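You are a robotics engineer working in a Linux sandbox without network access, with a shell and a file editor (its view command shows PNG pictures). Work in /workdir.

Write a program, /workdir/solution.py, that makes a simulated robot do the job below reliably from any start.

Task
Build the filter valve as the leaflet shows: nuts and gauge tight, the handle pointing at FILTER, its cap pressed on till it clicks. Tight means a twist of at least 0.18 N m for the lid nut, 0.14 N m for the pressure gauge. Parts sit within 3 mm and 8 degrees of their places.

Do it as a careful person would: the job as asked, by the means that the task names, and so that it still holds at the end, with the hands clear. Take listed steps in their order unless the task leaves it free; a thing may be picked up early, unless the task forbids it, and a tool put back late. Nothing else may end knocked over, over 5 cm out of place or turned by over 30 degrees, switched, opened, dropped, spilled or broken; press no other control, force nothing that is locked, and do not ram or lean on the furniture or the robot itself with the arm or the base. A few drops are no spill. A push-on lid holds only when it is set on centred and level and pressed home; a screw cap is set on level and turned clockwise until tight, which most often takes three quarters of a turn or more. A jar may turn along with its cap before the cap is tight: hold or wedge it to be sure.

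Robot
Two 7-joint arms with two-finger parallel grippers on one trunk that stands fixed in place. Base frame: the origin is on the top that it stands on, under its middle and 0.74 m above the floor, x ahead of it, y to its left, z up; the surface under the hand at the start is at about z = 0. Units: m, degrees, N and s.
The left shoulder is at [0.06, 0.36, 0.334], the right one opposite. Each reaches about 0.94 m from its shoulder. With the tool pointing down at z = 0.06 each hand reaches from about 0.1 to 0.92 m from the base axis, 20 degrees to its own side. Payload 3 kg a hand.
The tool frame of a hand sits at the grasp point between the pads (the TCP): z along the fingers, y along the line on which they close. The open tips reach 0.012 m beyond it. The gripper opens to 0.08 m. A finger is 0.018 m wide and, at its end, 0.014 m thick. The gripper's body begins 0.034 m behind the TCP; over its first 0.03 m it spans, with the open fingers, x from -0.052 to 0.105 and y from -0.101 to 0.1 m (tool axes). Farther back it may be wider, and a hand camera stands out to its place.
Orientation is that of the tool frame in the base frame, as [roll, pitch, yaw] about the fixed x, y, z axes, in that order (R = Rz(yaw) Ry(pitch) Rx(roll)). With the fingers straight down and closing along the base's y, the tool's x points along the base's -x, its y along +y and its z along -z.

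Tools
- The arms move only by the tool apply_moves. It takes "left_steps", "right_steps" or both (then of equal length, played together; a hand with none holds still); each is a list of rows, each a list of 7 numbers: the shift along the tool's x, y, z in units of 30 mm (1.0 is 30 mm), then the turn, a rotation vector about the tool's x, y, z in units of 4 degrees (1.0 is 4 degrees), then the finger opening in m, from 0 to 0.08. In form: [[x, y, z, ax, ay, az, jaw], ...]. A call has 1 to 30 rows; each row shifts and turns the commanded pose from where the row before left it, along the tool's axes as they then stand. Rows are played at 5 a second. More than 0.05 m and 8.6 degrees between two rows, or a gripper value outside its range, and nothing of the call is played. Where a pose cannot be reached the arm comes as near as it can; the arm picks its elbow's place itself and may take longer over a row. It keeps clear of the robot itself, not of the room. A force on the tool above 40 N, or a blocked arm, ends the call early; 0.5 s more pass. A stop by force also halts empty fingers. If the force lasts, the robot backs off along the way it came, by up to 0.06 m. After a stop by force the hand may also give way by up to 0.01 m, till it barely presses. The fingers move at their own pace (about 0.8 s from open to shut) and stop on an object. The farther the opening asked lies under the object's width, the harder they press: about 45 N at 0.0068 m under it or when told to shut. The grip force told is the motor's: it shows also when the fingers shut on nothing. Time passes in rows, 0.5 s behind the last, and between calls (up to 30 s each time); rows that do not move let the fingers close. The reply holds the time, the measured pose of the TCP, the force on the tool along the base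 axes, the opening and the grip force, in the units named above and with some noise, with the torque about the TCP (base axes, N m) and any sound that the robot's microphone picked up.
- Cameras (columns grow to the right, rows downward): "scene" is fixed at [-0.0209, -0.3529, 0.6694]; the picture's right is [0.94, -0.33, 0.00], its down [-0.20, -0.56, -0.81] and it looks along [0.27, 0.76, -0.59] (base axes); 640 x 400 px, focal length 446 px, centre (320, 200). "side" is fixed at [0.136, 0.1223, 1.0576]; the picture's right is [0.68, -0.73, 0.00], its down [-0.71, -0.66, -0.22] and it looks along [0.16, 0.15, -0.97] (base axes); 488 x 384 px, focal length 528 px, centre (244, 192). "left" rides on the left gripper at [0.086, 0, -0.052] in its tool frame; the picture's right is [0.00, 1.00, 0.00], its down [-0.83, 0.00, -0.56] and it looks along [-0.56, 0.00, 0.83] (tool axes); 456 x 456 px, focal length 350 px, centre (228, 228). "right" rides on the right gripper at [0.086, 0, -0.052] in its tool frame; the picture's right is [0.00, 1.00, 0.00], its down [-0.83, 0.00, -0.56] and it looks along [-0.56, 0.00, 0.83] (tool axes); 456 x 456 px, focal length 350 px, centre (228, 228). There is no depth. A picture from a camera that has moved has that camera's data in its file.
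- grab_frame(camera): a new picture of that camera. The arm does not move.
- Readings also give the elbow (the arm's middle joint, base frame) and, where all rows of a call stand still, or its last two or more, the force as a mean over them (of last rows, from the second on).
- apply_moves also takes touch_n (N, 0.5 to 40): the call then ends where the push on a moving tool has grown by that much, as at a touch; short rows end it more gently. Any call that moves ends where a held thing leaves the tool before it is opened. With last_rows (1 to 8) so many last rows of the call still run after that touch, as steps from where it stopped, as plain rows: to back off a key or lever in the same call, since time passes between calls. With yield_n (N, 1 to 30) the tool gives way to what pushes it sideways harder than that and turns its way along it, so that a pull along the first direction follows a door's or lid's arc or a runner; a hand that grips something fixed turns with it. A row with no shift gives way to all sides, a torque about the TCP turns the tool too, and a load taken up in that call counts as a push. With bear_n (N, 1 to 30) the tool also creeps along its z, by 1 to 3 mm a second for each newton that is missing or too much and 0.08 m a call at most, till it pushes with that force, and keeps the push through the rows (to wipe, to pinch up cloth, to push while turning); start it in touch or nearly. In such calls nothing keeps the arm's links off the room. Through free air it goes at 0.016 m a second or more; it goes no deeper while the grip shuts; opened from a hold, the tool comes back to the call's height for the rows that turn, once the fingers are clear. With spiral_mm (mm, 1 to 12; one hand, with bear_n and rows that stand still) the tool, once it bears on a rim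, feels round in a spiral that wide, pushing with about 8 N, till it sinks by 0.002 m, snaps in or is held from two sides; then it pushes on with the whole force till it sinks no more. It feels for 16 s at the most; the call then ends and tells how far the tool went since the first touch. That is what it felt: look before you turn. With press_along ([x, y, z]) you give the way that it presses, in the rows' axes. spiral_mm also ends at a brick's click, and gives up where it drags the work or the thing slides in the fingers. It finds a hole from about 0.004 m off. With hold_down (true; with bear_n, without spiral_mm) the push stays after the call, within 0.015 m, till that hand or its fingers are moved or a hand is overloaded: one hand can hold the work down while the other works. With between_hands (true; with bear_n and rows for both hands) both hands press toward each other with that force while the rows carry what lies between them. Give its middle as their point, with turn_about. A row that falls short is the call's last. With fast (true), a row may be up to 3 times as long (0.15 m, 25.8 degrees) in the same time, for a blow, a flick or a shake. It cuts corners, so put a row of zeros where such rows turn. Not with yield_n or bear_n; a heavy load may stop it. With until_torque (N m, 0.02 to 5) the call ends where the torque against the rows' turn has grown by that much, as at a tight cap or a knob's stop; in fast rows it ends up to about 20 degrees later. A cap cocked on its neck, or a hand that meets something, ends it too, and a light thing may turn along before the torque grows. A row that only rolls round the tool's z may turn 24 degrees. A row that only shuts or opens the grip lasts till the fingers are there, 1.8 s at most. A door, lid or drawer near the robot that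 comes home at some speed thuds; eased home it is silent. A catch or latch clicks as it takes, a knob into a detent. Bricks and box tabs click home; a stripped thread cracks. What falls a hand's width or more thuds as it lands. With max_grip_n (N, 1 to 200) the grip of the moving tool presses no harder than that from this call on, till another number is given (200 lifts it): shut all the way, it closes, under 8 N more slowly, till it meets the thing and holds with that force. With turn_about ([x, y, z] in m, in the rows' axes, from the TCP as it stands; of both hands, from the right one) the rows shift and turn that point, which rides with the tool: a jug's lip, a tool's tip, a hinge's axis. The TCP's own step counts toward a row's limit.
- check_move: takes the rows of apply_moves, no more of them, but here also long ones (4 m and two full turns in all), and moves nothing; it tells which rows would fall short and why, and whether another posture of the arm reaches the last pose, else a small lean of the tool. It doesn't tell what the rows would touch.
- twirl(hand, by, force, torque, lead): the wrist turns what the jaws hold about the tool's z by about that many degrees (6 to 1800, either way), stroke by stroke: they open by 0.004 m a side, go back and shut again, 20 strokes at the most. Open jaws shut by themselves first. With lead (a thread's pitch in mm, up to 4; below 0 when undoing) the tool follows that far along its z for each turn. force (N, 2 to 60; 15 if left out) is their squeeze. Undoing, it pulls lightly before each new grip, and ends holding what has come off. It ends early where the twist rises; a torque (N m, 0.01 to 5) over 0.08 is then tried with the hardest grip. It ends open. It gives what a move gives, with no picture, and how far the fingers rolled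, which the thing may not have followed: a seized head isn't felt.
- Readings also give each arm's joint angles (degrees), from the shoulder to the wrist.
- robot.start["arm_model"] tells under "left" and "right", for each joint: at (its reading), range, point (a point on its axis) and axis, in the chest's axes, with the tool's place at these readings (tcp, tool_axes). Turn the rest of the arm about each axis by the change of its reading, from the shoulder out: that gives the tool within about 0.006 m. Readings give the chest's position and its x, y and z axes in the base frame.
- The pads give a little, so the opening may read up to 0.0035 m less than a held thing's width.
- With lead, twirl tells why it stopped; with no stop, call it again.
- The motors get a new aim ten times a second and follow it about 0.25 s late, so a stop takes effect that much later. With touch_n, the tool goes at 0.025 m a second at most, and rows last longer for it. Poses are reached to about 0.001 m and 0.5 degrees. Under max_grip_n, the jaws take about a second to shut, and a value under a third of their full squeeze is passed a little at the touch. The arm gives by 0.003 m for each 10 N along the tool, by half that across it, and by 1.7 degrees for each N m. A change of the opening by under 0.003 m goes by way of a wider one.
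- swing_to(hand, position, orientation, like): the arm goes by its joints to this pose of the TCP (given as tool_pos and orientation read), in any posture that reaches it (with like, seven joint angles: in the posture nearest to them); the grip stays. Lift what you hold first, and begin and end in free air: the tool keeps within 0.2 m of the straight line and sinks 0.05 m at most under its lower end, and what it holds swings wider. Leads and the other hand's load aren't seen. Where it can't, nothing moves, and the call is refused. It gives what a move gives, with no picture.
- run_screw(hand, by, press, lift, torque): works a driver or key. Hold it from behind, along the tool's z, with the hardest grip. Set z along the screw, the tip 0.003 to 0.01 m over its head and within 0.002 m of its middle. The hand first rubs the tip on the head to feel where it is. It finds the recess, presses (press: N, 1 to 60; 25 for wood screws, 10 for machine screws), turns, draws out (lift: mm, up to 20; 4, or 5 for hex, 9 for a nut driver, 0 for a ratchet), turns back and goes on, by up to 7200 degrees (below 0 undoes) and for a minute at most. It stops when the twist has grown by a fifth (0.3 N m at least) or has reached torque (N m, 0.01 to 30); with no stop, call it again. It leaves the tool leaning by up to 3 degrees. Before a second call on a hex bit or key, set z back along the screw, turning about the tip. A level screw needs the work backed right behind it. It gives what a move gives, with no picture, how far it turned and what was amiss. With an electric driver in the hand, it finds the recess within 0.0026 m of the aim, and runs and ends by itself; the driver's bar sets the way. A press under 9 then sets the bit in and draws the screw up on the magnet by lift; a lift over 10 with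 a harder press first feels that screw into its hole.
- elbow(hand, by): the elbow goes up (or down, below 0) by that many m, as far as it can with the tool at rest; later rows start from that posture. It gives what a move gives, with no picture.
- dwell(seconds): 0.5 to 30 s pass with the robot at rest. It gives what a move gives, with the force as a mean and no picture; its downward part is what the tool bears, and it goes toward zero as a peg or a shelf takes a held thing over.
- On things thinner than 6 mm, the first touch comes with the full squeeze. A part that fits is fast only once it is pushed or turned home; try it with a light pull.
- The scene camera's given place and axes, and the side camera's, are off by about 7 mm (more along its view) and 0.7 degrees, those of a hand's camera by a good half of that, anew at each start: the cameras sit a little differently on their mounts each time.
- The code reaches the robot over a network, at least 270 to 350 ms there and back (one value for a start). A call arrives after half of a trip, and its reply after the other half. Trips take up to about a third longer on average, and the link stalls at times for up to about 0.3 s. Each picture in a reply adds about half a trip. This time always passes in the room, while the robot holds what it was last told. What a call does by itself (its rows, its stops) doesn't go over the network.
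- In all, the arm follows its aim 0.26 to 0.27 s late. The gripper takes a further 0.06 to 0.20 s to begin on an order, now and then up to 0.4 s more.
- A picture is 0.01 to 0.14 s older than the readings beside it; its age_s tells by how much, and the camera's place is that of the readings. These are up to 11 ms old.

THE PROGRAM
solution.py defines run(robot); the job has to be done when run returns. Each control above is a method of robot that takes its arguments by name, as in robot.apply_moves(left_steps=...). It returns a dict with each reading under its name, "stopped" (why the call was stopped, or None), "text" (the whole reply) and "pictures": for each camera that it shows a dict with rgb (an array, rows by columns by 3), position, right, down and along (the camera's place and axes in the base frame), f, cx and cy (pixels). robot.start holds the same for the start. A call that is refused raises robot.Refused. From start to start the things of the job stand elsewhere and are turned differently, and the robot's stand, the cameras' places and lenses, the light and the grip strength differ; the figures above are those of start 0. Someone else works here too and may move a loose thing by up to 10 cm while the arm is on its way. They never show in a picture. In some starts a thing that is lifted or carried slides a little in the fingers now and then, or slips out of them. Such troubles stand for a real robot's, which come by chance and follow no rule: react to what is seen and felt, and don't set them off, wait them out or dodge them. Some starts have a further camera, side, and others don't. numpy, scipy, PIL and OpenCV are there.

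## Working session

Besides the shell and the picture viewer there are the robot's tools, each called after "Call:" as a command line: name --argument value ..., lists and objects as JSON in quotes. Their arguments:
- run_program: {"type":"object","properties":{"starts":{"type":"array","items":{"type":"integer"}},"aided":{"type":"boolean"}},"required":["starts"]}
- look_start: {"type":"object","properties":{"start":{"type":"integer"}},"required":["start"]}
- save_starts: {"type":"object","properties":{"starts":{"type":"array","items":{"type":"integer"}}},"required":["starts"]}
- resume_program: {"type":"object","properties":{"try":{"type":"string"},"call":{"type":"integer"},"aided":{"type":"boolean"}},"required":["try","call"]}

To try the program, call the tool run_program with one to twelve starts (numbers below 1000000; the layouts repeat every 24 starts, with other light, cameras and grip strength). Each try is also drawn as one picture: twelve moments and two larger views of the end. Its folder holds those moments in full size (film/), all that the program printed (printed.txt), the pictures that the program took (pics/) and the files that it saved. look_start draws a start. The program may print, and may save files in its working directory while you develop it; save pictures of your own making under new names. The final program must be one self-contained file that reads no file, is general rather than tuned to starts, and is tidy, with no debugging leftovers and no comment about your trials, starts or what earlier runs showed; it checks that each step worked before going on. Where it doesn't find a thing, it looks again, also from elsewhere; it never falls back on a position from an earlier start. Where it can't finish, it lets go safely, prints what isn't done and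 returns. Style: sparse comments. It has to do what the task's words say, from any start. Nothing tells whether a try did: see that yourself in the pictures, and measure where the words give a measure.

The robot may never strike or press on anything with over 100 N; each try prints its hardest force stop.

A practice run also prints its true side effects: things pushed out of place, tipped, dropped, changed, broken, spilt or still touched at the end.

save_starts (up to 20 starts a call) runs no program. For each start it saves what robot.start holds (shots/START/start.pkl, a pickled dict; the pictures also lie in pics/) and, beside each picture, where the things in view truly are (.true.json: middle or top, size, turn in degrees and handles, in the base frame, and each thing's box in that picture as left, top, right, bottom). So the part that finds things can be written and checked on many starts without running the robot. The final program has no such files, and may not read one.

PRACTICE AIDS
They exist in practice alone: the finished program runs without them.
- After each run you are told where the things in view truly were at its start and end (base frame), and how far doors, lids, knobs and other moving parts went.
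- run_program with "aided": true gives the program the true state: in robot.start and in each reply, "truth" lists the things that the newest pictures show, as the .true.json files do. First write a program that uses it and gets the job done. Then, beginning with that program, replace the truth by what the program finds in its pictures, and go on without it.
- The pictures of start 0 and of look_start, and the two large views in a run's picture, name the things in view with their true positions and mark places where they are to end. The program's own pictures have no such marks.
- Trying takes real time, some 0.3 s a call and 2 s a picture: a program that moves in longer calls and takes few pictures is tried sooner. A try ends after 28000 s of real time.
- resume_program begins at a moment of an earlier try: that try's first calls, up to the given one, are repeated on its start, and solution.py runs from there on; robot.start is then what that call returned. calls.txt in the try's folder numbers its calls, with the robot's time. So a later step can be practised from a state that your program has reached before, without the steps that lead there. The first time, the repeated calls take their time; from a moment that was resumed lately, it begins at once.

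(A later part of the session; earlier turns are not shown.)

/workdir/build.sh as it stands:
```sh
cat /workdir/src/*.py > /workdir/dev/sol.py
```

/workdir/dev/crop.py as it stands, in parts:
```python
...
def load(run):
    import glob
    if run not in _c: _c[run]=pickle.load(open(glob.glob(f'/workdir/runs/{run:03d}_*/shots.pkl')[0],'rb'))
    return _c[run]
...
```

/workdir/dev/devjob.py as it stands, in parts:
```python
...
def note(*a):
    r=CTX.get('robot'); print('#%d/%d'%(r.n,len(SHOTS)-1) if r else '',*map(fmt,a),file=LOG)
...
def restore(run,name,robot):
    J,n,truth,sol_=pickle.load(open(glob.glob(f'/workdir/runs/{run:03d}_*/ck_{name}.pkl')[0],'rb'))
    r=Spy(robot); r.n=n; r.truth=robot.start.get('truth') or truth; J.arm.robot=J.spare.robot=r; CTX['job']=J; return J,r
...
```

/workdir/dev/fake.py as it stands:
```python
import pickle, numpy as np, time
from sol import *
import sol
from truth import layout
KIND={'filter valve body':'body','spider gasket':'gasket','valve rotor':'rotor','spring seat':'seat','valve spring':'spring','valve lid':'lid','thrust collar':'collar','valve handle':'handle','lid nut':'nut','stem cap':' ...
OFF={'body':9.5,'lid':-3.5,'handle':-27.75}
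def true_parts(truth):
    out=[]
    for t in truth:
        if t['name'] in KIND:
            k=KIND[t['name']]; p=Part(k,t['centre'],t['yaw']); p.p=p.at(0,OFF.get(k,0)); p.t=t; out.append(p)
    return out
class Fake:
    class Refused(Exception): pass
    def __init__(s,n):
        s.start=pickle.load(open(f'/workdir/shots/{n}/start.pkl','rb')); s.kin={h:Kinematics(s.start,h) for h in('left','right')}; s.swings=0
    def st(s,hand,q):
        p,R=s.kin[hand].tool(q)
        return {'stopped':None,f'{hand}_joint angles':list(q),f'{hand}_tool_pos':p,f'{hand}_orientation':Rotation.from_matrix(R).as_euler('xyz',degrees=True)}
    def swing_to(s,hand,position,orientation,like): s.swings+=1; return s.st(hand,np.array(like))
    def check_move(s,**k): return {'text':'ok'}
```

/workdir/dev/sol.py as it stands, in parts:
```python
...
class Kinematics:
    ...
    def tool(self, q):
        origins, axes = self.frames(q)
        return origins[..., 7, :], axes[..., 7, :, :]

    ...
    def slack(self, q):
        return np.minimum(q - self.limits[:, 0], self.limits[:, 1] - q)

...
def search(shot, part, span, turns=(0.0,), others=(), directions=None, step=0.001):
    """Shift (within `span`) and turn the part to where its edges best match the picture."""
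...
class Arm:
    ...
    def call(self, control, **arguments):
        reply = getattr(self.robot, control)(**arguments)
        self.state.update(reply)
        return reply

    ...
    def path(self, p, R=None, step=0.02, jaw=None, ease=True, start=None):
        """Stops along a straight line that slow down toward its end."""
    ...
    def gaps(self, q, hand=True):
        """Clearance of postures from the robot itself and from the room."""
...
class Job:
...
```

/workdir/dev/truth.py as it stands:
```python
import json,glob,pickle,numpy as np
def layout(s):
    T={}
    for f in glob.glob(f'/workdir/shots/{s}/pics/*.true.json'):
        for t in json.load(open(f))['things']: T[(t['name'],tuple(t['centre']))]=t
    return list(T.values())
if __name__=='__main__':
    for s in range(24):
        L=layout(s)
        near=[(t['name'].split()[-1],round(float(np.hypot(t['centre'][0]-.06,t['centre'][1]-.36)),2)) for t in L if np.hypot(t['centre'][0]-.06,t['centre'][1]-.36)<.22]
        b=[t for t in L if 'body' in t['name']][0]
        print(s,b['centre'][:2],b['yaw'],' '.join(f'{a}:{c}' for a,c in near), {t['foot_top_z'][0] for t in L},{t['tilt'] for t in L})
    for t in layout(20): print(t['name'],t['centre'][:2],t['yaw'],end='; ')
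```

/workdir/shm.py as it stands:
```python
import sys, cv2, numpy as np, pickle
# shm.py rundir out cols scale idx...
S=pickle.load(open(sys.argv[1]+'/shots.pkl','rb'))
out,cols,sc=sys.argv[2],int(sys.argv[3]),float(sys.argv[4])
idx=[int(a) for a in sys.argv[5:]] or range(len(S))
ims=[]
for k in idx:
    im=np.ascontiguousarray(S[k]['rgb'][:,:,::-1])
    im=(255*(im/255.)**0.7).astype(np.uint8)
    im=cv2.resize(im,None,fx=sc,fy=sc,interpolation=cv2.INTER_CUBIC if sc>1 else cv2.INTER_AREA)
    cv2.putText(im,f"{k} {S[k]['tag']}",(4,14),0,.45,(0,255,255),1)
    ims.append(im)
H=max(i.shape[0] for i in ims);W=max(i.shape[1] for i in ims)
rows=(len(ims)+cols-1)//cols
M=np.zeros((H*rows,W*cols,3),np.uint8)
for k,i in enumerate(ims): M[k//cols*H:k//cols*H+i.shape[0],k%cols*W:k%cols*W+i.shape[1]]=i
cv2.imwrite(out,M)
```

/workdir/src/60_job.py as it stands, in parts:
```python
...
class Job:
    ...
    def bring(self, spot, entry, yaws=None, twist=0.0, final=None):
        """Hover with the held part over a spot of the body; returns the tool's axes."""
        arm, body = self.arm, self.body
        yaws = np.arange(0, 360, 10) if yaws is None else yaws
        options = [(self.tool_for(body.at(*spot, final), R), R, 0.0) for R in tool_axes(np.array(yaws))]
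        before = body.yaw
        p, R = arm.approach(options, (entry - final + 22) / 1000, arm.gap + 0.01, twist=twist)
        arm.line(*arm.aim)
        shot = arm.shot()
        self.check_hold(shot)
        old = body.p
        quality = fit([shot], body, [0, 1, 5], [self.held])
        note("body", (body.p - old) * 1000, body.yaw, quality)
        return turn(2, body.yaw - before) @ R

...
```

```bash
cd /workdir && cat runs/011*/log.txt && cut -c1-220 runs/011*/spy.txt | tail -10; python shm.py runs/011_start14 pics/a.png 3 1 2 4 5
```

```text
#26/1 located gasket [0.282 0.43 0] -173.9 0.838
#30/1 gripped 0.0212 [22.7] [0.2 -0.2 -0.2]
#31/2 hold gasket [-0.146 0 18.8] moved [0.429 -0.101 -0.395] [2.9e-17 -0.234 0.189] 0.733
#32/2 LOST gasket
#38/4 located gasket [0.28 0.431 0] -164.1 0.932
#42/4 gripped 0.0211 [21.8] [-0.1 0.1 -0.5]
#43/5 hold gasket [-0.508 0 18.3] moved [0.642 -0.107 -0.397] [1.65e-18 -0.253 0.477] 0.739
#44/5 TROUBLE no way for the arm to get there
#44/5 real time 114.1
35 swing_to 1.5s {'hand': 'left'} {'stopped': None, 'clock': 59.4, 'left_tool_pos': [0.2801, 0.4309, 0.0778], 'left_orientation': [-180.0, 0.2, -130.1], 'left_ft_force': [-0.7, -0.3, 0.5], 'left_moment': [0.01, -0.03, -0
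36 check_move 0.5s {'left_steps': 1} {'stopped': None, 'every row is in reach': ''}
37 apply_moves 1.1s {'left_steps': 2, 'max_grip_n': 200} {'stopped': None, 'clock': 61.1, 'left_tool_pos': [0.2801, 0.4309, 0.0778], 'left_orientation': [-180.0, 0.2, -130.1], 'left_ft_force': [0.2, 0.1, -0.4], 'left_mea
38 grab_frame 1.4s {'camera': 'left'} {'stopped': None}
39 apply_moves 1.3s {'left_steps': 5} {'stopped': None, 'clock': 63.6, 'left_tool_pos': [0.2803, 0.4314, 0.049], 'left_orientation': [-179.9, 0.0, -129.9], 'left_ft_force': [0.7, -0.3, 0.7], 'left_moment': [-0.02, 0.02, 
40 apply_moves 1.7s {'left_steps': 12, 'touch_n': 5} {'stopped': None, 'clock': 66.9, 'left_tool_pos': [0.2795, 0.4307, 0.0183], 'left_orientation': [-180.0, 0.1, -129.9], 'left_ft_force': [1.2, 0.3, -0.1], 'left_moment'
41 apply_moves 3.0s {'left_steps': 2, 'max_grip_n': 25} {'stopped': None, 'clock': 69.4, 'left_tool_pos': [0.2795, 0.4308, 0.0182], 'left_orientation': [-180.0, 0.1, -129.9], 'left_ft_force': [-0.3, 0.7, 0.1], 'left_mean
42 apply_moves 1.6s {'left_steps': 2, 'max_grip_n': 25} {'stopped': None, 'clock': 70.6, 'left_tool_pos': [0.2795, 0.4308, 0.0182], 'left_orientation': [-180.0, 0.1, -129.9], 'left_ft_force': [-0.1, 0.1, -0.5], 'left_mea
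43 grab_frame 1.4s {'camera': 'left'} {'stopped': None}
44 apply_moves 3.8s {'left_steps': 7} {'stopped': None, 'clock': 73.6, 'left_tool_pos': [0.2797, 0.4309, 0.0783], 'left_orientation': [-180.0, 0.1, -130.0], 'left_ft_force': [0.4, 0.6, 0.0], 'left_moment': [-0.03, -0.02,
```

View /workdir/pics/a.png

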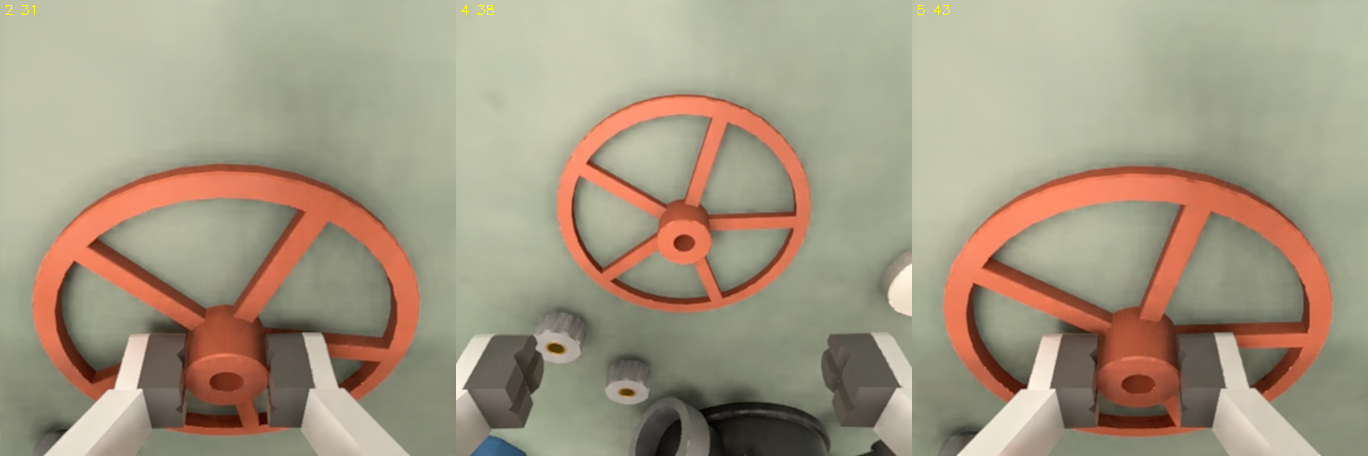

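```bash
cd /workdir && sed -i 's/arm.gap + 0.01, twist=twist)/arm.gap + 0.01, twist=twist, skip=[body])/' src/60_job.py && sh build.sh
```

```text
(no output)
```

Call:
resume_program --try "010_start14" --call 18 --aided true

```text
start 14: the program ran to its end; ended at 130 s after 64 calls; force stops 0; side effects: valve rotor is still touched; picture: runs/012_start14/film.png
truly, at the start (base frame, m): filter valve body middle [0.371, 0.62, 0.041], turned -90.0 degrees; spider gasket middle [0.282, 0.43, 0.009], turned -174.0 degrees; valve rotor middle [0.255, 0.183, 0.05], turned 174.0 degrees; spring seat middle [0.522, 0.638, 0.004], turned 91.0 degrees; spring seat middle [0.26, 0.785, 0.004], turned 72.0 degrees; valve spring middle [0.335, 0.288, 0.01], turned -97.0 degrees; valve lid middle [0.459, 0.255, 0.028], turned -90.0 degrees; thrust collar middle [0.21, 0.532, 0.004], turned 80.0 degrees; valve handle middle [0.519, 0.475, 0.009], turned 168.0 degrees; lid nut middle [0.372, 0.44, 0.008], turned -92.0 degrees; lid nut middle [0.498, 0.367, 0.008], turned -63.0 degrees; lid nut middle [0.373, 0.491, 0.008], turned -103.0 degrees; lid nut middle [0.423, 0.435, 0.008], turned -94.0 degrees; stem cap middle [0.172, 0.708, 0.006], turned -95.0 degrees; pressure gauge middle [0.382, 0.821, 0.015], turned 6.0 degrees; carton of backwash hose middle [0.655, 0.0, 0.04], turned -92.0 degrees
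truly, at the end (base frame, m): filter valve body middle [0.371, 0.62, 0.041], turned -90.0 degrees; spider gasket middle [0.38, 0.619, 0.053], turned 126.0 degrees; valve rotor middle [0.494, 0.171, 0.208], turned -170.0 degrees; spring seat middle [0.522, 0.638, 0.004], turned 91.0 degrees; spring seat middle [0.26, 0.785, 0.004], turned 72.0 degrees; valve spring middle [0.335, 0.288, 0.01], turned -97.0 degrees; valve lid middle [0.459, 0.255, 0.028], turned -90.0 degrees; thrust collar middle [0.21, 0.532, 0.004], turned 80.0 degrees; valve handle middle [0.519, 0.475, 0.009], turned 168.0 degrees; lid nut middle [0.372, 0.44, 0.008], turned -92.0 degrees; lid nut middle [0.498, 0.367, 0.008], turned -63.0 degrees; lid nut middle [0.373, 0.491, 0.008], turned -103.0 degrees; lid nut middle [0.423, 0.435, 0.008], turned -94.0 degrees; stem cap middle [0.172, 0.708, 0.006], turned -95.0 degrees; pressure gauge middle [0.382, 0.821, 0.015], turned 6.0 degrees; carton of backwash hose middle [0.655, 0.0, 0.04], turned -92.0 degrees
```

```bash
cd /workdir && cat runs/012*/log.txt && cut -c1-220 runs/012*/spy.txt | tail -8; python shm.py runs/012_start14 pics/a.png 3 1 6 7 8 9 10
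```

```text
#26/1 located gasket [0.283 0.43 0] -173.8 0.877
#30/1 gripped 0.0215 [23.4] [0.2 -0.4 0.4]
#31/2 hold gasket [0.0676 0 18.3] moved [0.642 -0.0984 -0.283] [-3.83e-18 -0.183 0.205] 0.706
#32/2 refused swing_to it found no way there; nothing moved
#33/2 refused swing_to it found no way there; nothing moved
#33/2 refused swing_to it found no way there; nothing moved
#33/2 refused swing_to it found no way there; nothing moved
#33/2 refused swing_to it found no way there; nothing moved
#33/2 refused swing_to it found no way there; nothing moved
#33/2 refused swing_to it found no way there; nothing moved
#33/2 refused swing_to it found no way there; nothing moved
#33/2 refused swing_to it found no way there; nothing moved
#40/3 hold gasket [0.0676 0 18.3] moved [0.335 -0.0533 0.159] [9.29e-17 -0.199 0.206] 0.579
#40/3 body [-0.0778 0.195 0] -90.0 0.682
#41/3 off [0.0821 -0.269 -0.1]
#42/3 entered 62.2 [-0.6 1.3 0.4] None
#43/3 lowered 44.2 [0.8 0.4 -0.6] stopped in row 11 (left hand): the force on the tool changed by as much as was asked; the commanded pose now l
#47/4 body [-0.171 -0.205 0] -89.9 0.709
#47/4 TRUE body [380.5 620.0] -90.0 | gasket [1.0 -1.0] z44-61 y-144 t0;
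#47/4 CHECKPOINT gasket 47
#51/5 refused swing_to it found no way there; nothing moved
#59/6 located rotor [0.255 0.183 0] 174.0 0.804
#63/6 gripped 0.01 [22.2] [0 0.1 0.3]
#64/7 hold rotor [0.148 0 87.7] moved [0.258 -0.192 -0.246] [7.4e-15 -0.306 2.57e-14] 0.7
#66/7 refused swing_to it found no way there; nothing moved
#66/7 refused swing_to it found no way there; nothing moved
#66/7 refused swing_to it found no way there; nothing moved
#66/7 refused swing_to it found no way there; nothing moved
#66/7 refused swing_to it found no way there; nothing moved
#66/7 refused swing_to it found no way there; nothing moved
#66/7 TROUBLE no way for the arm to get there
#66/7 real time 102.9
65 apply_moves 1.8s {'left_steps': 5} {'stopped': None, 'clock': 124.5, 'left_tool_pos': [0.2549, 0.1833, 0.123], 'left_orientation': [179.9, 0.0, -95.8], 'left_ft_force': [0.6, -0.1, -1.1], 'left_moment': [-0.01, 0.02, 
66 swing_to 2.8s {'hand': 'left'} {'stopped': None, 'clock': 126.4, 'left_tool_pos': [0.4789, 0.1791, 0.2411], 'left_orientation': [-155.7, -14.8, -86.5], 'left_ft_force': [-0.5, 0.0, -2.1], 'left_moment': [0.04, 0.03, 0
REFUSED swing_to it found no way there; nothing moved {'hand': 'left', 'position': [0.6249612351387888, 0.43059385196568745, 0.33641181523047964], 'like': [65.49736839368892, -22.71409313147766, -72.68725245855279, 136.0
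REFUSED swing_to it found no way there; nothing moved {'hand': 'left', 'position': [0.6158683138962524, 0.43312216860188274, 0.3177370752644625], 'like': [68.08444928685847, -26.1983508900909, -76.91812853711477, 137.588
REFUSED swing_to it found no way there; nothing moved {'hand': 'left', 'position': [0.572206986460532, 0.28145603200093255, 0.26410344521674906], 'like': [56.108700346352414, -3.3557186871977764, -58.585819024551455, 138
REFUSED swing_to it found no way there; nothing moved {'hand': 'left', 'position': [0.602937394560074, 0.6395536170692666, 0.36446736501842675], 'like': [56.371018136857735, -13.387030067282051, -87.7930437516966, 126.59
REFUSED swing_to it found no way there; nothing moved {'hand': 'left', 'position': [-0.025139889264498616, 0.07783188073141403, 0.23366986558433941], 'like': [135.51044636278232, -24.72022129482042, -53.255948230922556, 
REFUSED swing_to it found no way there; nothing moved {'hand': 'left', 'position': [0.48647578544560477, -0.029326551490726577, 0.3181912918427219], 'like': [106.06350676439729, -0.9741301378036971, -72.00974288887843, 1Traceback (most recent call last):
  File "/workdir/shm.py", line 8, in <module>
    im=np.ascontiguousarray(S[k]['rgb'][:,:,::-1])
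                            ~^^^
IndexError: list index out of range
```

View /workdir/pics/a.png

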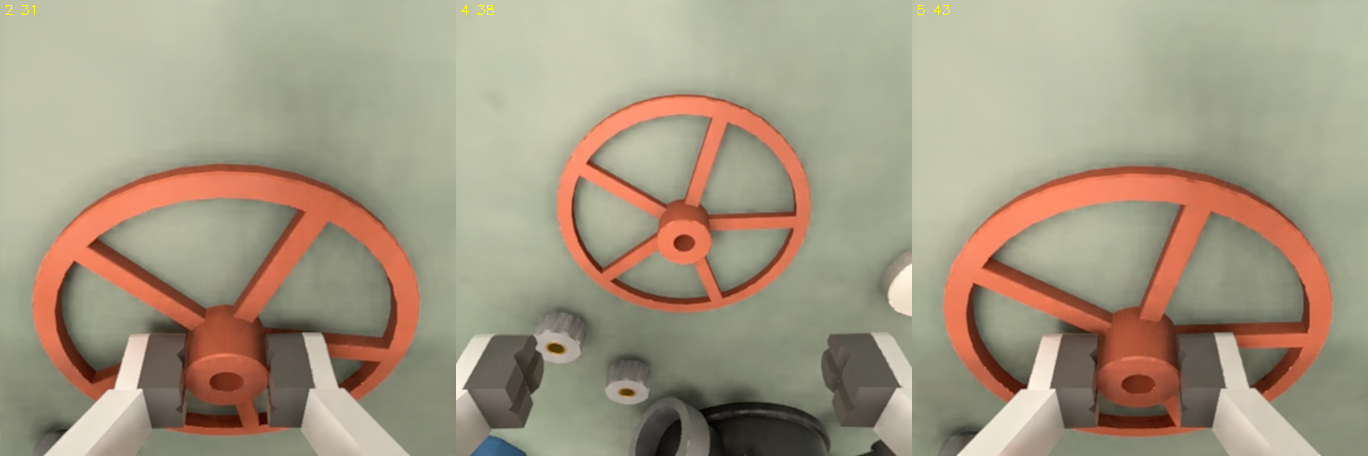

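```bash
cd /workdir/dev && cat > t7.py <<'E'
from fake import *
import re,ast,glob,sys
r=Fake(14); J=Job(r); A=J.arm
A.state.update(r.st('right',np.array([-50.0, -35, 0, 125, 0, 90, -45])))
q=None
np.set_printoptions(linewidth=200,suppress=True)
for line in open(glob.glob(f'/workdir/runs/{int(sys.argv[1]):03d}_*/spy.txt')[0]):
    if line.startswith('REFUSED'):
        k=ast.literal_eval(line[line.index('{'):]); g=np.array(k['like']); tag='REF'
    else:
        m=re.search(r"'left_joint angles': (\[.*?\])",line)
        if not m: continue
        g=np.array(ast.literal_eval(m.group(1))); tag='ok '
        if 'swing_to' not in line or q is None: q=g; continue
    Q=np.linspace(q,g,30); p,R=A.kin.tool(Q); d=p[-1]-p[0]; d/=np.linalg.norm(d)+1e-9
    dev=np.linalg.norm(np.cross(p-p[0],d),axis=1).max(); own,room=A.gaps(Q,hand=False)
    print(tag,q.round(),g.round(),'dev %.3f sink %.3f own %.3f slack %.0f up %.2f'%(dev,min(p[0,2],p[-1,2])-p[:,2].min(),own.min(),A.kin.slack(g).min(),R[-1,2,2]),p[-1].round(2))
    if tag=='ok ': q=g
E
python t7.py 12
```

```text
ok  [ -74.   -4.   55.  149.   56.   20. -111.] [ -59.    0.   62.  145.   99.    7. -110.] dev 0.014 sink 0.000 own 0.110 slack 29 up -0.80 [0.55 0.39 0.2 ]
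ok  [ -59.    0.   62.  145.   99.    7. -110.] [ -44.    4.   70.  142.  137.   -6. -102.] dev 0.012 sink 0.000 own 0.113 slack 27 up -0.85 [0.48 0.23 0.18]
ok  [ -44.    4.   70.  142.  137.   -6. -102.] [ -57.   12.   49.  157.  148.  -17. -108.] dev 0.039 sink 0.000 own 0.083 slack 16 up -1.00 [0.28 0.43 0.08]
REF [ -60.   13.   53.  157.  144.  -18. -103.] [ -68.  -26.   76.  150.  128.    1. -121.] dev 0.031 sink 0.000 own 0.085 slack 24 up -0.73 [0.5  0.42 0.24]
ok  [ -60.   13.   53.  157.  144.  -18. -103.] [-34.  10.  64. 147. 146. -26. -96.] dev 0.019 sink 0.000 own 0.085 slack 7 up -0.99 [0.36 0.26 0.14]
REF [-34.  10.  64. 147. 146. -26. -96.] [-37.   4.  44. 149.  98.  -6. -80.] dev 0.011 sink 0.000 own 0.106 slack 25 up -0.89 [0.5  0.4  0.16]
REF [-34.  10.  64. 147. 146. -26. -96.] [-37.   4.  44. 149.  98.  -6. -56.] dev 0.011 sink 0.000 own 0.106 slack 25 up -0.89 [0.5  0.41 0.16]
REF [-34.  10.  64. 147. 146. -26. -96.] [-37.   4.  44. 149.  98.  -6. -32.] dev 0.011 sink 0.000 own 0.106 slack 25 up -0.89 [0.5  0.41 0.16]
REF [-34.  10.  64. 147. 146. -26. -96.] [ -37.    4.   44.  149.   98.   -6. -128.] dev 0.011 sink 0.000 own 0.106 slack 25 up -0.89 [0.5  0.41 0.16]
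REF [-34.  10.  64. 147. 146. -26. -96.] [-81. -18.  80. 148. 107.  12. -95.] dev 0.029 sink 0.000 own 0.094 slack 26 up -0.79 [0.53 0.45 0.22]
REF [-34.  10.  64. 147. 146. -26. -96.] [ -81.  -18.   80.  148.  107.   12. -131.] dev 0.029 sink 0.000 own 0.094 slack 26 up -0.79 [0.53 0.44 0.22]
REF [-34.  10.  64. 147. 146. -26. -96.] [-81. -18.  80. 148. 107.  12. -59.] dev 0.029 sink 0.000 own 0.094 slack 26 up -0.79 [0.53 0.45 0.22]
REF [-34.  10.  64. 147. 146. -26. -96.] [-81. -18.  80. 148. 107.  12. -23.] dev 0.029 sink 0.000 own 0.094 slack 26 up -0.79 [0.53 0.45 0.22]
ok  [-34.  10.  64. 147. 146. -26. -96.] [ -9.   9.   9. 142. 109.   0. -78.] dev 0.020 sink 0.009 own 0.126 slack 32 up -0.87 [0.53 0.44 0.14]
ok  [ -9.   9.   9. 142. 109.   0. -78.] [ 10.   9. -41. 136.  70.  26. -60.] dev 0.023 sink 0.000 own 0.143 slack 38 up -0.85 [0.53 0.64 0.2 ]
ok  [ 10.   9. -41. 136.  70.  26. -60.] [ 35.  10. -96. 131.  32.  52. -43.] dev 0.022 sink 0.000 own 0.154 slack 43 up -0.96 [0.35 0.79 0.26]
ok  [ 35.  10. -96. 131.  32.  52. -43.] [ 52.  42. -83. 148.  64.  48. -92.] dev 0.033 sink 0.000 own 0.096 slack 26 up -1.00 [0.38 0.62 0.12]
ok  [ 52.  41. -83. 149.  63.  47. -93.] [ 12.   1. -77. 128.  95.  10. -50.] dev 0.078 sink 0.000 own 0.096 slack 43 up -0.60 [0.26 0.93 0.34]
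ok  [ 12.   1. -77. 128.  95.  10. -50.] [ 24. -10. -36. 131. 112.   2. -46.] dev 0.060 sink 0.003 own 0.164 slack 35 up -0.54 [0.59 0.55 0.37]
ok  [ 24. -10. -36. 131. 112.   2. -46.] [ 30. -20.  10. 135. 126.  -6. -40.] dev 0.055 sink 0.000 own 0.158 slack 27 up -0.46 [0.5  0.1  0.44]
REF [ 30. -20.  10. 135. 126.  -6. -40.] [ 37. -32.  57. 139. 139. -13. -32.] dev 0.050 sink 0.000 own 0.118 slack 20 up -0.51 [ 0.13 -0.1   0.4 ]
ok  [ 30. -20.  10. 135. 126.  -6. -40.] [ 46. -14.  -6. 138.  69. -10. -48.] dev 0.013 sink 0.000 own 0.151 slack 22 up -0.50 [0.56 0.1  0.44]
ok  [ 46. -14.  -6. 138.  69. -10. -48.] [ 61.  -8. -22. 141.  16. -14. -59.] dev 0.011 sink 0.000 own 0.145 slack 19 up -0.50 [0.55 0.01 0.43]
ok  [ 61.  -8. -22. 141.  16. -14. -59.] [ 78.  -2. -41. 144. -44. -18. -64.] dev 0.017 sink 0.000 own 0.138 slack 15 up -0.61 [ 0.44 -0.06  0.33]
ok  [ 78.  -2. -41. 144. -44. -18. -64.] [  76.    4.  -39.  147. -102.  -22.  -72.] dev 0.021 sink 0.000 own 0.131 slack 12 up -0.86 [ 0.3  -0.01  0.19]
ok  [  76.    4.  -39.  147. -102.  -22.  -72.] [ 100.   11.  -65.  150. -158.  -27.  -80.] dev 0.026 sink 0.000 own 0.101 slack 6 up -1.00 [0.26 0.18 0.12]
ok  [ 104.   12.  -69.  151. -155.  -27.  -83.] [  99.    5.  -82.  130. -157.  -23.  -85.] dev 0.022 sink 0.000 own 0.098 slack 7 up -0.88 [0.48 0.18 0.24]
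REF [  99.    5.  -82.  130. -157.  -23.  -85.] [  65.  -23.  -73.  136. -100.   26.  -45.] dev 0.067 sink 0.000 own 0.155 slack 38 up -0.63 [0.62 0.43 0.34]
REF [  99.    5.  -82.  130. -157.  -23.  -85.] [  68.  -26.  -77.  138. -107.   25. -131.] dev 0.061 sink 0.000 own 0.152 slack 36 up -0.63 [0.62 0.43 0.32]
REF [  99.    5.  -82.  130. -157.  -23.  -85.] [  56.   -3.  -59.  139. -108.   -4.  -71.] dev 0.017 sink 0.002 own 0.149 slack 29 up -0.74 [0.57 0.28 0.26]
REF [  99.    5.  -82.  130. -157.  -23.  -85.] [  56.  -13.  -88.  127. -102.   10.  -81.] dev 0.088 sink 0.000 own 0.166 slack 43 up -0.57 [0.6  0.64 0.36]
REF [  99.    5.  -82.  130. -157.  -23.  -85.] [ 136.  -25.  -53.  156. -156.  -26. -102.] dev 0.097 sink 0.019 own 0.084 slack 7 up -0.84 [-0.03  0.08  0.23]
REF [  99.    5.  -82.  130. -157.  -23.  -85.] [ 106.   -1.  -72.  130. -109.   -0.  -91.] dev 0.012 sink 0.000 own 0.166 slack 33 up -0.63 [ 0.49 -0.03  0.32]
```

```bash
cd /workdir && cp solution.py dev/main1.py && cat > solution.py <<'E'
import sys; sys.path.insert(0,'/workdir/dev')
from devjob import *
def run(robot):
    J,r=restore(10,'cal',robot); A=J.arm; rng=np.random.default_rng(1); data=[]
    A.line(A.aim[0]+[0,0,.1])
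    t0=time.time()
    while time.time()-t0<330:
        g=A.q+rng.uniform(-55,55,7)
        if A.kin.slack(g).min()<5: continue
        Q=np.linspace(A.q,g,12); p,R=A.kin.tool(Q); own,room=A.gaps(Q)
        if own.min()<.06 or room.min()<.06 or R[:,2,2].max()>-.5 or g[3]<125 or abs(g[1])>45 or p[:,1].min()<.1: continue
        if abs(g[4])<70 and abs(g[4])<abs(A.q[4]) and rng.random()<.8: continue
        q0=A.q
        try:
            A.call('swing_to',hand='left',position=p[-1].tolist(),like=g.tolist(),orientation=Rotation.from_matrix(R[-1]).as_euler('xyz',degrees=True).tolist()); ok=1
        except r.Refused as e: ok=0
        data.append((q0,g,A.q,ok))
    pickle.dump(data,open('data.pkl','wb'))
E
```

```text
(no output)
```

Call:
resume_program --try "010_start14" --call 18

```text
start 14: the program ran to its end; ended at 149 s after 46 calls; force stops 0; side effects: none; picture: runs/013_start14/film.png
truly, at the start (base frame, m): filter valve body middle [0.371, 0.62, 0.041], turned -90.0 degrees; spider gasket middle [0.282, 0.43, 0.009], turned -174.0 degrees; valve rotor middle [0.255, 0.183, 0.05], turned 174.0 degrees; spring seat middle [0.522, 0.638, 0.004], turned 91.0 degrees; spring seat middle [0.26, 0.785, 0.004], turned 72.0 degrees; valve spring middle [0.335, 0.288, 0.01], turned -97.0 degrees; valve lid middle [0.459, 0.255, 0.028], turned -90.0 degrees; thrust collar middle [0.21, 0.532, 0.004], turned 80.0 degrees; valve handle middle [0.519, 0.475, 0.009], turned 168.0 degrees; lid nut middle [0.372, 0.44, 0.008], turned -92.0 degrees; lid nut middle [0.498, 0.367, 0.008], turned -63.0 degrees; lid nut middle [0.373, 0.491, 0.008], turned -103.0 degrees; lid nut middle [0.423, 0.435, 0.008], turned -94.0 degrees; stem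 cap middle [0.172, 0.708, 0.006], turned -95.0 degrees; pressure gauge middle [0.382, 0.821, 0.015], turned 6.0 degrees; carton of backwash hose middle [0.655, 0.0, 0.04], turned -92.0 degrees
truly, at the end (base frame, m): filter valve body middle [0.371, 0.62, 0.041], turned -90.0 degrees; spider gasket middle [0.282, 0.43, 0.009], turned -174.0 degrees; valve rotor middle [0.255, 0.183, 0.05], turned 174.0 degrees; spring seat middle [0.522, 0.638, 0.004], turned 91.0 degrees; spring seat middle [0.26, 0.785, 0.004], turned 72.0 degrees; valve spring middle [0.335, 0.288, 0.01], turned -97.0 degrees; valve lid middle [0.459, 0.255, 0.028], turned -90.0 degrees; thrust collar middle [0.21, 0.532, 0.004], turned 80.0 degrees; valve handle middle [0.519, 0.475, 0.009], turned 168.0 degrees; lid nut middle [0.372, 0.44, 0.008], turned -92.0 degrees; lid nut middle [0.498, 0.367, 0.008], turned -63.0 degrees; lid nut middle [0.373, 0.491, 0.008], turned -103.0 degrees; lid nut middle [0.423, 0.435, 0.008], turned -94.0 degrees; stem cap middle [0.172, 0.708, 0.006], turned -95.0 degrees; pressure gauge middle [0.382, 0.821, 0.015], turned 6.0 degrees
```

```bash
cd /workdir/dev && cat > t7.py <<'E'
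from fake import *
np.set_printoptions(linewidth=200,suppress=True,formatter={'float':lambda x:'%4.0f'%x})
D=pickle.load(open('/workdir/runs/013_start14/data.pkl','rb')); print(len(D))
for q0,g,q,ok in D: print(q0,g,(q-g) if ok else 'REF')
E
python t7.py; head -5 ../runs/013*/spy.txt | cut -c1-100
```

```text
45
[ -88  -25   44  147   22   54 -119] [ -36  -24    2  161   52   66  -73] [   2   -0   -2    0   -1   -1    1]
[ -34  -24    0  161   52   66  -73] [ -87  -24   52  137   79   59 -105] [   2    1   -2    0   -1   -1   -0]
[ -85  -23   51  137   78   58 -105] [ -95   -3   32  149  103   18 -124] [  -2   -0    1    0   -0    1   -0]
[ -96   -3   33  149  103   18 -124] [ -60   -1   -8  152  108   18 -156] [  -2   -0    2    0   -0    0    0]
[ -62   -1   -5  152  108   18 -156] [ -44  -22    9  135  142  -22 -160] [   6   -0   -4    2   -8   -1    8]
[ -37  -22    5  137  134  -23 -152] [  -5  -26   47  155   95    5 -143] [   1    0   -0   -0    1   -1   -1]
[  -5  -26   47  155   96    5 -144] [ -45  -36   49  141   95   24 -112] [   3    2   -2   -0   -1   -2   -0]
[ -42  -34   48  141   94   22 -112] [ -16   15   19  139  121  -11 -157] [  -1   -1    2    2   -9    0    9]
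[ -17   14   21  142  112  -11 -147] [ -16   -6   34  151  133  -18 -177] [   1   -0   -1    0   -1   -0    1]
[ -15   -6   33  151  132  -18 -176] [ -35  -20   54  162  148  -26 -123] [  -1   -0    0   -0    1   -0   -1]
[ -36  -20   54  162  149  -26 -124] [ -75   -5   22  143  127   10 -115] [   1    0   -1    0   -1    0    0]
[ -73   -5   21  144  126   10 -115] [ -92   -1   16  148   98   -4 -119] [  10   -0  -10   -0    2   -0   -2]
[ -82   -1    6  148   99   -4 -122] [-119  -12    1  159   48  -12 -123] [  -1   -0    1    0   -1    0    1]
[-120  -13    2  159   47  -11 -122] [-110    8   -5  159  100  -21  -67] [  -2   -0    2    0   -0   -0    1]
[-112    8   -3  159  100  -21  -67] [ -78  -26  -11  147  108   -6 -117] [   0    0   -0    0   -1   -0    0]
[ -78  -26  -11  148  107   -6 -117] [ -88  -14  -27  140   84   19  -79] [   2   -0   -2   -0   -0   -0   -0]
[ -86  -14  -29  140   84   19  -79] [ -56   29  -48  146  134  -21  -43] [   0    0   -0    0    0    0    0]
[ -56   29  -48  146  134  -21  -43] [-107  -11  -45  155  127  -19    1] [   3   -1   -2    1   -3   -1    3]
[-105  -12  -47  156  124  -20    4] [ -52  -12  -98  155  125   12   51] [  -0   -0   -0   -0    1   -0   -1]
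[ -52  -12  -98  155  126   12   50] [  -6  -22  -55  127  136  -15   92] [  -0    0   -1   -1    6    0   -7]
[  -6  -21  -56  126  141  -14   86] [  15  -31 -110  132  143    6   34] [   0    1   -0    0   -1    1    2]
[  16  -30 -110  132  141    6   36] [  -8  -13  -87  148  152   12   65] [  -1    1    1    0   -1    1    2]
[  -9  -12  -85  148  150   13   67] [ -60    5  -35  152   99   -3   85] [   3   -0   -3    0   -1    0    1]
[ -58    5  -37  152   98   -3   86] [ -39   -9  -74  160  137   17   60] [  -1    1    2    0   -0    0    1]
[ -40   -8  -72  160  136   18   61] [ -38    6  -37  150  126   39   13] [   1    0   -1   -0    0   -0   -0]
[ -37    6  -38  150  126   39   13] [ -84   22  -85  158  127  -15  -21] [   0   -0   -0    0   -1    0    1]
[ -84   22  -86  158  126  -15  -20] [ -31    5  -59  143  103  -10  -49] [   0   -1    0    1   -6   -0    6]
[ -30    5  -58  144   97  -11  -44] [ -71    2  -42  144  118   19    3] [  11    0  -12    0   -0    0    0]
[ -60    2  -54  144  118   20    4] [ -50  -28  -64  157  126  -14   39] [  -0    1    0   -0    2    0   -2]
[ -50  -27  -64  157  128  -14   38] [  -0   12  -89  153  121   16   29] [   0    0   -0    0   -0    0    1]
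[   0   12  -89  153  121   16   29] [   8  -13  -98  135   74   32   34] [   1    2   -1   -0    1    1   -0]
[   9  -11 -100  135   76   34   33] [ -33    1 -128  137   79   23   66] [  -6    0    6   -0   -0   -0    0]
[ -39    1 -122  137   79   23   67] [ -34   11 -156  162   75   -6   39] [  -4    0    4   -1    3    1   -2]
[ -38   12 -152  162   78   -5   36] [ -45   40 -117  146   54   20   81] [  -1    0    0   -0    1    1   -0]
[ -46   40 -116  146   54   20   81] [   9   41  -98  138   79   42  106] [   0   -1    0    0   -1   -1    1]
[   9   40  -97  138   78   41  107] [  17   36 -118  143   83   53   58] [  -0    0    0   -0   -0    0   -0]
[  17   36 -117  143   83   54   58] [  -4   -5 -150  132   59   41   37] [  -8   -0    8    0   -1   -1    1]
[ -11   -5 -142  133   59   40   38] [ -39   -8 -105  128   90   22   27] [  -1   -0    2    0   -0   -1    0]
[ -41   -8 -104  128   89   22   27] [ -16    7 -122  145  103   47   16] [  -3    1    3    0    1    0   -0]
[ -19    8 -118  145  104   47   16] [   0    9 -144  153   72   26   28] [  -4    0    3   -0    0    1   -0]
[  -3    9 -141  153   72   27   28] [  35   21  -93  143   94   63  -25] [   0   -1   -0   -0   -1   -1    0]
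[  35   19  -93  143   93   62  -25] [  62   26  -98  138  140    9   17] [  -0    0    0   -0   -1   -0    1]
[  62   26  -98  138  139    9   19] [  71  -11 -108  147  117  -22   44] [   3    1   -3   -0    1    1   -1]
[  74  -10 -111  147  118  -22   43] [  60   13  -86  150  130   28   15] [  -0   -1   -0    0   -0   -1   -1]
[  60   12  -86  150  130   27   14] [   8   18  -82  134  132   29  -19] [  -0   -0    0    0    0   -0   -0]
19 apply_moves 3.6s {'left_steps': 11} {'stopped': None, 'clock': 35.9, 'left_tool_pos': [0.3655, 0.
20 swing_to 3.5s {'hand': 'left'} {'stopped': None, 'clock': 38.6, 'left_tool_pos': [0.3875, 0.4361,
21 swing_to 4.5s {'hand': 'left'} {'stopped': None, 'clock': 41.2, 'left_tool_pos': [0.5516, 0.5514,
22 swing_to 2.7s {'hand': 'left'} {'stopped': None, 'clock': 43.2, 'left_tool_pos': [0.2506, 0.7879,
23 swing_to 2.2s {'hand': 'left'} {'stopped': None, 'clock': 45.5, 'left_tool_pos': [0.2115, 0.7722,
```

```bash
cd /workdir && grep -n "" runs/012*/calls.txt | sed -n '12,36p' | tr '\n' ';'; cat > solution.py <<'E'
import sys; sys.path.insert(0,'/workdir/dev')
from devjob import *
def run(robot):
    J,r=restore(10,'cal',robot); A=J.arm; rng=np.random.default_rng(1); data=[]
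    A.state.update(robot.start); A.aim=A.pose; A.jaw=0; note(A.q,A.gap)
    J.room.parts=[p for p in J.room.parts if p.kind!='gasket']
    def go(g):
        g=np.array(g,float); p,R=A.kin.tool(g); q0=A.q
        try:
            A.call('swing_to',hand='left',position=p.tolist(),like=g.tolist(),orientation=Rotation.from_matrix(R).as_euler('xyz',degrees=True).tolist()); ok=1
        except r.Refused as e: ok=0
        data.append((q0,g,A.q,ok)); return ok
    go([ -68.,-26,76,150,128,1,-121])
    go([-34,10,64,147,146,-26,-96])
    a=np.array([-34,10,64,147,146,-26,-96]); b=np.array([-37,4,44,149,98,-6,-80])
    go(b)
    for s in (.25,.5,.75,1): go(a+s*(b-a))
    t0=time.time()
    while len(data)<50 and time.time()-t0<200:
        g=A.q+rng.uniform(-55,55,7)
        if A.kin.slack(g).min()<5: continue
        p,R=A.kin.tool(g)
        if R[2,2]>-.5 or g[3]<125 or abs(g[1])>45 or p[1]<.1 or p[2]<.16: continue
        Q=np.linspace(A.q,g,12); p,R=A.kin.tool(Q); own,room=A.gaps(Q)
        if own.min()<.06 or room.min()<.06: continue
        go(g)
    pickle.dump(data,open('data.pkl','wb'))
E
```

```text
12:12 20.6 s grab_frame;13:13 23.4 s swing_to;14:14 24.5 s apply_moves;15:15 24.9 s grab_frame;16:16 31.2 s swing_to;17:17 32.3 s apply_moves;18:18 32.7 s grab_frame;19:19 33.2 s grab_frame;20:20 35.8 s swing_to;21:21 37.9 s swing_to;22:22 39.9 s swing_to;23:23 41.6 s swing_to;24:24 41.9 s check_move;25:25 43.3 s apply_moves;26:26 43.6 s grab_frame;27:27 45.8 s apply_moves;28:28 49.1 s apply_moves;29:29 51.1 s apply_moves;30:30 52.3 s apply_moves;31:31 52.7 s grab_frame;32:32 55.2 s apply_moves;33:33 57.8 s swing_to;34:34 64.0 s swing_to;35:35 66.6 s swing_to;36:36 69.4 s swing_to;
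```

Call:
resume_program --try "012_start14" --call 32

```text
start 14: the program ran to its end; ended at 151 s after 50 calls; force stops 0; side effects: valve gasket is still touched; picture: runs/014_start14/film.png
truly, at the start (base frame, m): filter valve body middle [0.371, 0.62, 0.041], turned -90.0 degrees; spider gasket middle [0.282, 0.43, 0.009], turned -174.0 degrees; valve rotor middle [0.255, 0.183, 0.05], turned 174.0 degrees; spring seat middle [0.522, 0.638, 0.004], turned 91.0 degrees; spring seat middle [0.26, 0.785, 0.004], turned 72.0 degrees; valve spring middle [0.335, 0.288, 0.01], turned -97.0 degrees; valve lid middle [0.459, 0.255, 0.028], turned -90.0 degrees; thrust collar middle [0.21, 0.532, 0.004], turned 80.0 degrees; valve handle middle [0.519, 0.475, 0.009], turned 168.0 degrees; lid nut middle [0.372, 0.44, 0.008], turned -92.0 degrees; lid nut middle [0.498, 0.367, 0.008], turned -63.0 degrees; lid nut middle [0.373, 0.491, 0.008], turned -103.0 degrees; lid nut middle [0.423, 0.435, 0.008], turned -94.0 degrees; stem cap middle [0.172, 0.708, 0.006], turned -95.0 degrees; pressure gauge middle [0.382, 0.821, 0.015], turned 6.0 degrees; carton of backwash hose middle [0.655, 0.0, 0.04], turned -92.0 degrees
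truly, at the end (base frame, m): filter valve body middle [0.371, 0.62, 0.041], turned -90.0 degrees; spider gasket middle [0.465, 0.587, 0.337], turned -153.0 degrees; valve rotor middle [0.255, 0.183, 0.05], turned 174.0 degrees; spring seat middle [0.522, 0.638, 0.004], turned 91.0 degrees; spring seat middle [0.26, 0.785, 0.004], turned 72.0 degrees; valve spring middle [0.335, 0.288, 0.01], turned -97.0 degrees; valve lid middle [0.459, 0.255, 0.028], turned -90.0 degrees; thrust collar middle [0.21, 0.532, 0.004], turned 80.0 degrees; valve handle middle [0.519, 0.475, 0.009], turned 168.0 degrees; lid nut middle [0.372, 0.44, 0.008], turned -92.0 degrees; lid nut middle [0.498, 0.367, 0.008], turned -63.0 degrees; lid nut middle [0.373, 0.491, 0.008], turned -103.0 degrees; lid nut middle [0.423, 0.435, 0.008], turned -94.0 degrees; stem cap middle [0.172, 0.708, 0.006], turned -95.0 degrees; pressure gauge middle [0.382, 0.821, 0.015], turned 6.0 degrees; filter valve leaflet middle [0.664, 0.45, 0.133], turned -90.0 degrees
```

```bash
cd /workdir/dev && head -3 ../runs/014*/log.txt; cat > t7.py <<'E'
from fake import *
np.set_printoptions(linewidth=200,suppress=True,formatter={'float':lambda x:'%4.0f'%x})
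r=Fake(14); J=Job(r); A=J.arm
D=pickle.load(open('/workdir/runs/014_start14/data.pkl','rb')); print(len(D))
for q0,g,q,ok in D:
    p,R=A.kin.tool(np.linspace(q0,g,20)); t=np.degrees(np.arccos(-R[:,2,2])); dz=np.degrees(np.arccos(R[0,:,2]@R[-1,:,2]))
    print('ok ' if ok else 'REF',q0,g,'tilt %.0f %.0f max %.0f dz %.0f'%(t[0],t[-1],t.max(),dz),p[-1]*100)
E
python t7.py
```

```text
#18/-1 [-59.9 13.2 53.1 157.2 144.3 -18.1 -103.2] 0.0215
#18/-1 refused swing_to it found no way there; nothing moved
#19/-1 refused swing_to it found no way there; nothing moved
50
REF [ -60   13   53  157  144  -18 -103] [ -68  -26   76  150  128    1 -121] tilt 0 44 max 44 dz 44 [  49   43   24]
ok  [ -60   13   53  157  144  -18 -103] [ -34   10   64  147  146  -26  -96] tilt 0 8 max 8 dz 8 [  36   26   14]
REF [ -35   10   65  147  146  -26  -95] [ -37    4   44  149   98   -6  -80] tilt 8 27 max 27 dz 19 [  50   41   16]
ok  [ -35   10   65  147  146  -26  -95] [ -35    8   59  148  134  -21  -92] tilt 8 15 max 15 dz 7 [  41   30   14]
ok  [ -34    8   58  148  134  -21  -92] [ -36    7   54  148  122  -16  -88] tilt 15 21 max 21 dz 6 [  45   34   14]
ok  [ -34    7   52  148  124  -16  -90] [ -36    6   49  148  110  -11  -84] tilt 21 25 max 25 dz 4 [  48   37   15]
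ok  [ -34    6   46  147  115  -11  -89] [ -37    4   44  149   98   -6  -80] tilt 25 27 max 27 dz 3 [  50   41   16]
REF [ -37    4   44  149   98   -6  -80] [ -41  -41   59  162   47   27  -49] tilt 27 25 max 33 dz 8 [  47   32   26]
ok  [ -37    4   44  149   98   -6  -80] [ -32    4   12  142  139  -19  -80] tilt 27 23 max 27 dz 21 [  39   59   17]
ok  [ -37    4   17  142  139  -20  -80] [ -80   -2  -26  146  153  -11 -127] tilt 23 26 max 26 dz 25 [ -10   71   17]
REF [ -72   -3  -31  148  140  -11 -112] [ -20   34  -85  145  150   32 -112] tilt 26 57 max 57 dz 31 [ -13   84   20]
REF [ -72   -3  -31  148  140  -11 -112] [ -20  -19  -13  160   94   -1 -162] tilt 26 39 max 39 dz 44 [  36   65   24]
REF [ -72   -3  -31  148  140  -11 -112] [ -73   -8  -26  133   92   -3 -124] tilt 26 54 max 54 dz 29 [ -13   90   37]
ok  [ -72   -3  -31  148  140  -11 -112] [ -38  -22   18  146  113  -28 -137] tilt 26 53 max 53 dz 42 [  38   65   39]
REF [ -40  -22   19  146  114  -28 -138] [ -94  -16   20  166   62   15 -142] tilt 53 23 max 53 dz 30 [  12   74   18]
REF [ -40  -22   19  146  114  -28 -138] [ -32    8   59  130   82  -11 -122] tilt 53 47 max 53 dz 59 [  64   21   30]
ok  [ -40  -22   19  146  114  -28 -138] [ -60   21    2  127   92  -20 -138] tilt 53 36 max 53 dz 28 [  22   90   17]
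REF [ -59   21    1  127   94  -20 -139] [  -5    0  -41  143   65    2 -186] tilt 36 37 max 39 dz 28 [  37   80   25]
REF [ -59   21    1  127   94  -20 -139] [ -31  -24  -37  141  129   -7  -84] tilt 36 55 max 55 dz 29 [  18   83   35]
ok  [ -59   21    1  127   94  -20 -139] [ -91   -1   -3  137   89  -12 -151] tilt 36 45 max 45 dz 14 [ -10   88   30]
REF [ -84   -2  -10  139   82  -12 -145] [ -49   12    4  132   78   42 -153] tilt 45 48 max 48 dz 81 [  50   70   19]
REF [ -84   -2  -10  139   82  -12 -145] [ -39    7  -46  138   71   25 -112] tilt 45 33 max 45 dz 39 [  10   90   20]
ok  [ -84   -2  -10  139   82  -12 -145] [ -69    4  -18  136   68  -24 -161] tilt 45 54 max 54 dz 10 [  -7   93   33]
ok  [ -79    4   -8  135   69  -25 -162] [ -93   16    5  131   34   11 -159] tilt 54 25 max 54 dz 40 [   6   96   18]
REF [ -93   16    5  131   33   12 -159] [-125   -4   13  142   88  -27 -115] tilt 25 50 max 50 dz 50 [ -28   74   32]
ok  [ -93   16    5  131   33   12 -159] [-121  -16   48  139   55   55 -130] tilt 25 32 max 32 dz 31 [  28   80   30]
ok  [-115  -15   42  139   53   54 -128] [ -87  -33   22  139   40   20 -103] tilt 32 55 max 55 dz 45 [  28   83   54]
ok  [ -89  -33   24  139   44   21 -105] [ -59   12   41  140   28   10  -70] tilt 55 25 max 55 dz 51 [  58   54   17]
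ok  [ -58   12   40  140   28   10  -70] [ -31   -5   15  160    0   -4  -83] tilt 25 29 max 29 dz 13 [  51   49   20]
ok  [ -28   -5   12  160   -1   -3  -83] [ -42  -38   66  154  -26   13  -64] tilt 29 50 max 50 dz 23 [  52   21   30]
ok  [ -42  -39   66  154  -25   13  -64] [ -49  -42   56  156   13   15  -29] tilt 50 44 max 50 dz 8 [  53   37   35]
ok  [ -48  -40   54  156    9   15  -26] [ -27  -20    1  137   48   32  -13] tilt 44 46 max 46 dz 30 [  56   56   44]
ok  [ -25  -20    0  137   47   32  -13] [ -56  -17  -45  146   40   73   30] tilt 46 54 max 54 dz 9 [  11   74   28]
ok  [ -57  -16  -45  146   40   74   30] [ -35  -36  -35  136   -6   26   75] tilt 54 51 max 54 dz 49 [  21   86   54]
ok  [ -35  -36  -35  136   -5   26   74] [ -47  -10  -40  131   -8   80   46] tilt 51 23 max 51 dz 71 [   7   77   29]
ok  [ -46  -10  -40  131   -8   80   46] [ -84   15    5  127   33   90   20] tilt 23 59 max 59 dz 42 [  25   71   20]
ok  [ -81   14    2  127   33   90   19] [ -41  -18   43  148  -19   47   46] tilt 59 26 max 59 dz 82 [  48   40   25]
ok  [ -40  -17   42  148  -19   47   46] [ -27  -10   18  139  -37    0   61] tilt 26 50 max 50 dz 50 [  64   40   39]
ok  [ -28  -10   19  139  -36    0   61] [ -66  -29   50  166   10  -12   17] tilt 50 51 max 51 dz 24 [  48   55   31]
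ok  [ -69  -31   48  166   -6  -12   29] [ -74  -44   93  142   38   38   -2] tilt 51 22 max 51 dz 31 [  53   28   19]
ok  [ -74  -42   92  143   36   37   -0] [ -45  -42   42  133   19   55   54] tilt 22 28 max 28 dz 15 [  53   33   48]
ok  [ -44  -42   41  133   18   54   55] [ -24  -41   16  142  -14   33   67] tilt 28 49 max 49 dz 21 [  52   43   55]
ok  [ -24  -41   16  142  -14   33   67] [ -63   -1    9  131   -5   43   49] tilt 49 8 max 49 dz 44 [  38   80   27]
ok  [ -58   -1    5  130   -5   43   49] [  -8  -14    6  156  -35   60   20] tilt 8 35 max 35 dz 29 [  38   46   20]
ok  [  -9  -14    6  156  -35   60   20] [ -40  -26  -33  138   20   29   28] tilt 35 43 max 43 dz 49 [  22   87   45]
ok  [ -40  -26  -33  138   20   29   28] [  -3  -33  -34  136  -27   68   67] tilt 43 10 max 43 dz 36 [  36   67   40]
ok  [  -5  -33  -33  136  -26   67   66] [  41  -41  -64  131  -65  109   48] tilt 10 44 max 44 dz 41 [  31   71   35]
ok  [  40  -41  -64  131  -65  108   48] [  71  -37  -82  137  -37   66    6] tilt 44 11 max 44 dz 40 [  48   46   22]
ok  [  70  -35  -82  137  -34   64    4] [  26  -35  -40  163  -24   16   56] tilt 11 33 max 33 dz 41 [  49   40   30]
ok  [  28  -36  -43  163  -27   17   58] [  11  -29  -41  143  -14   47   48] tilt 33 15 max 33 dz 18 [  46   59   35]
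```

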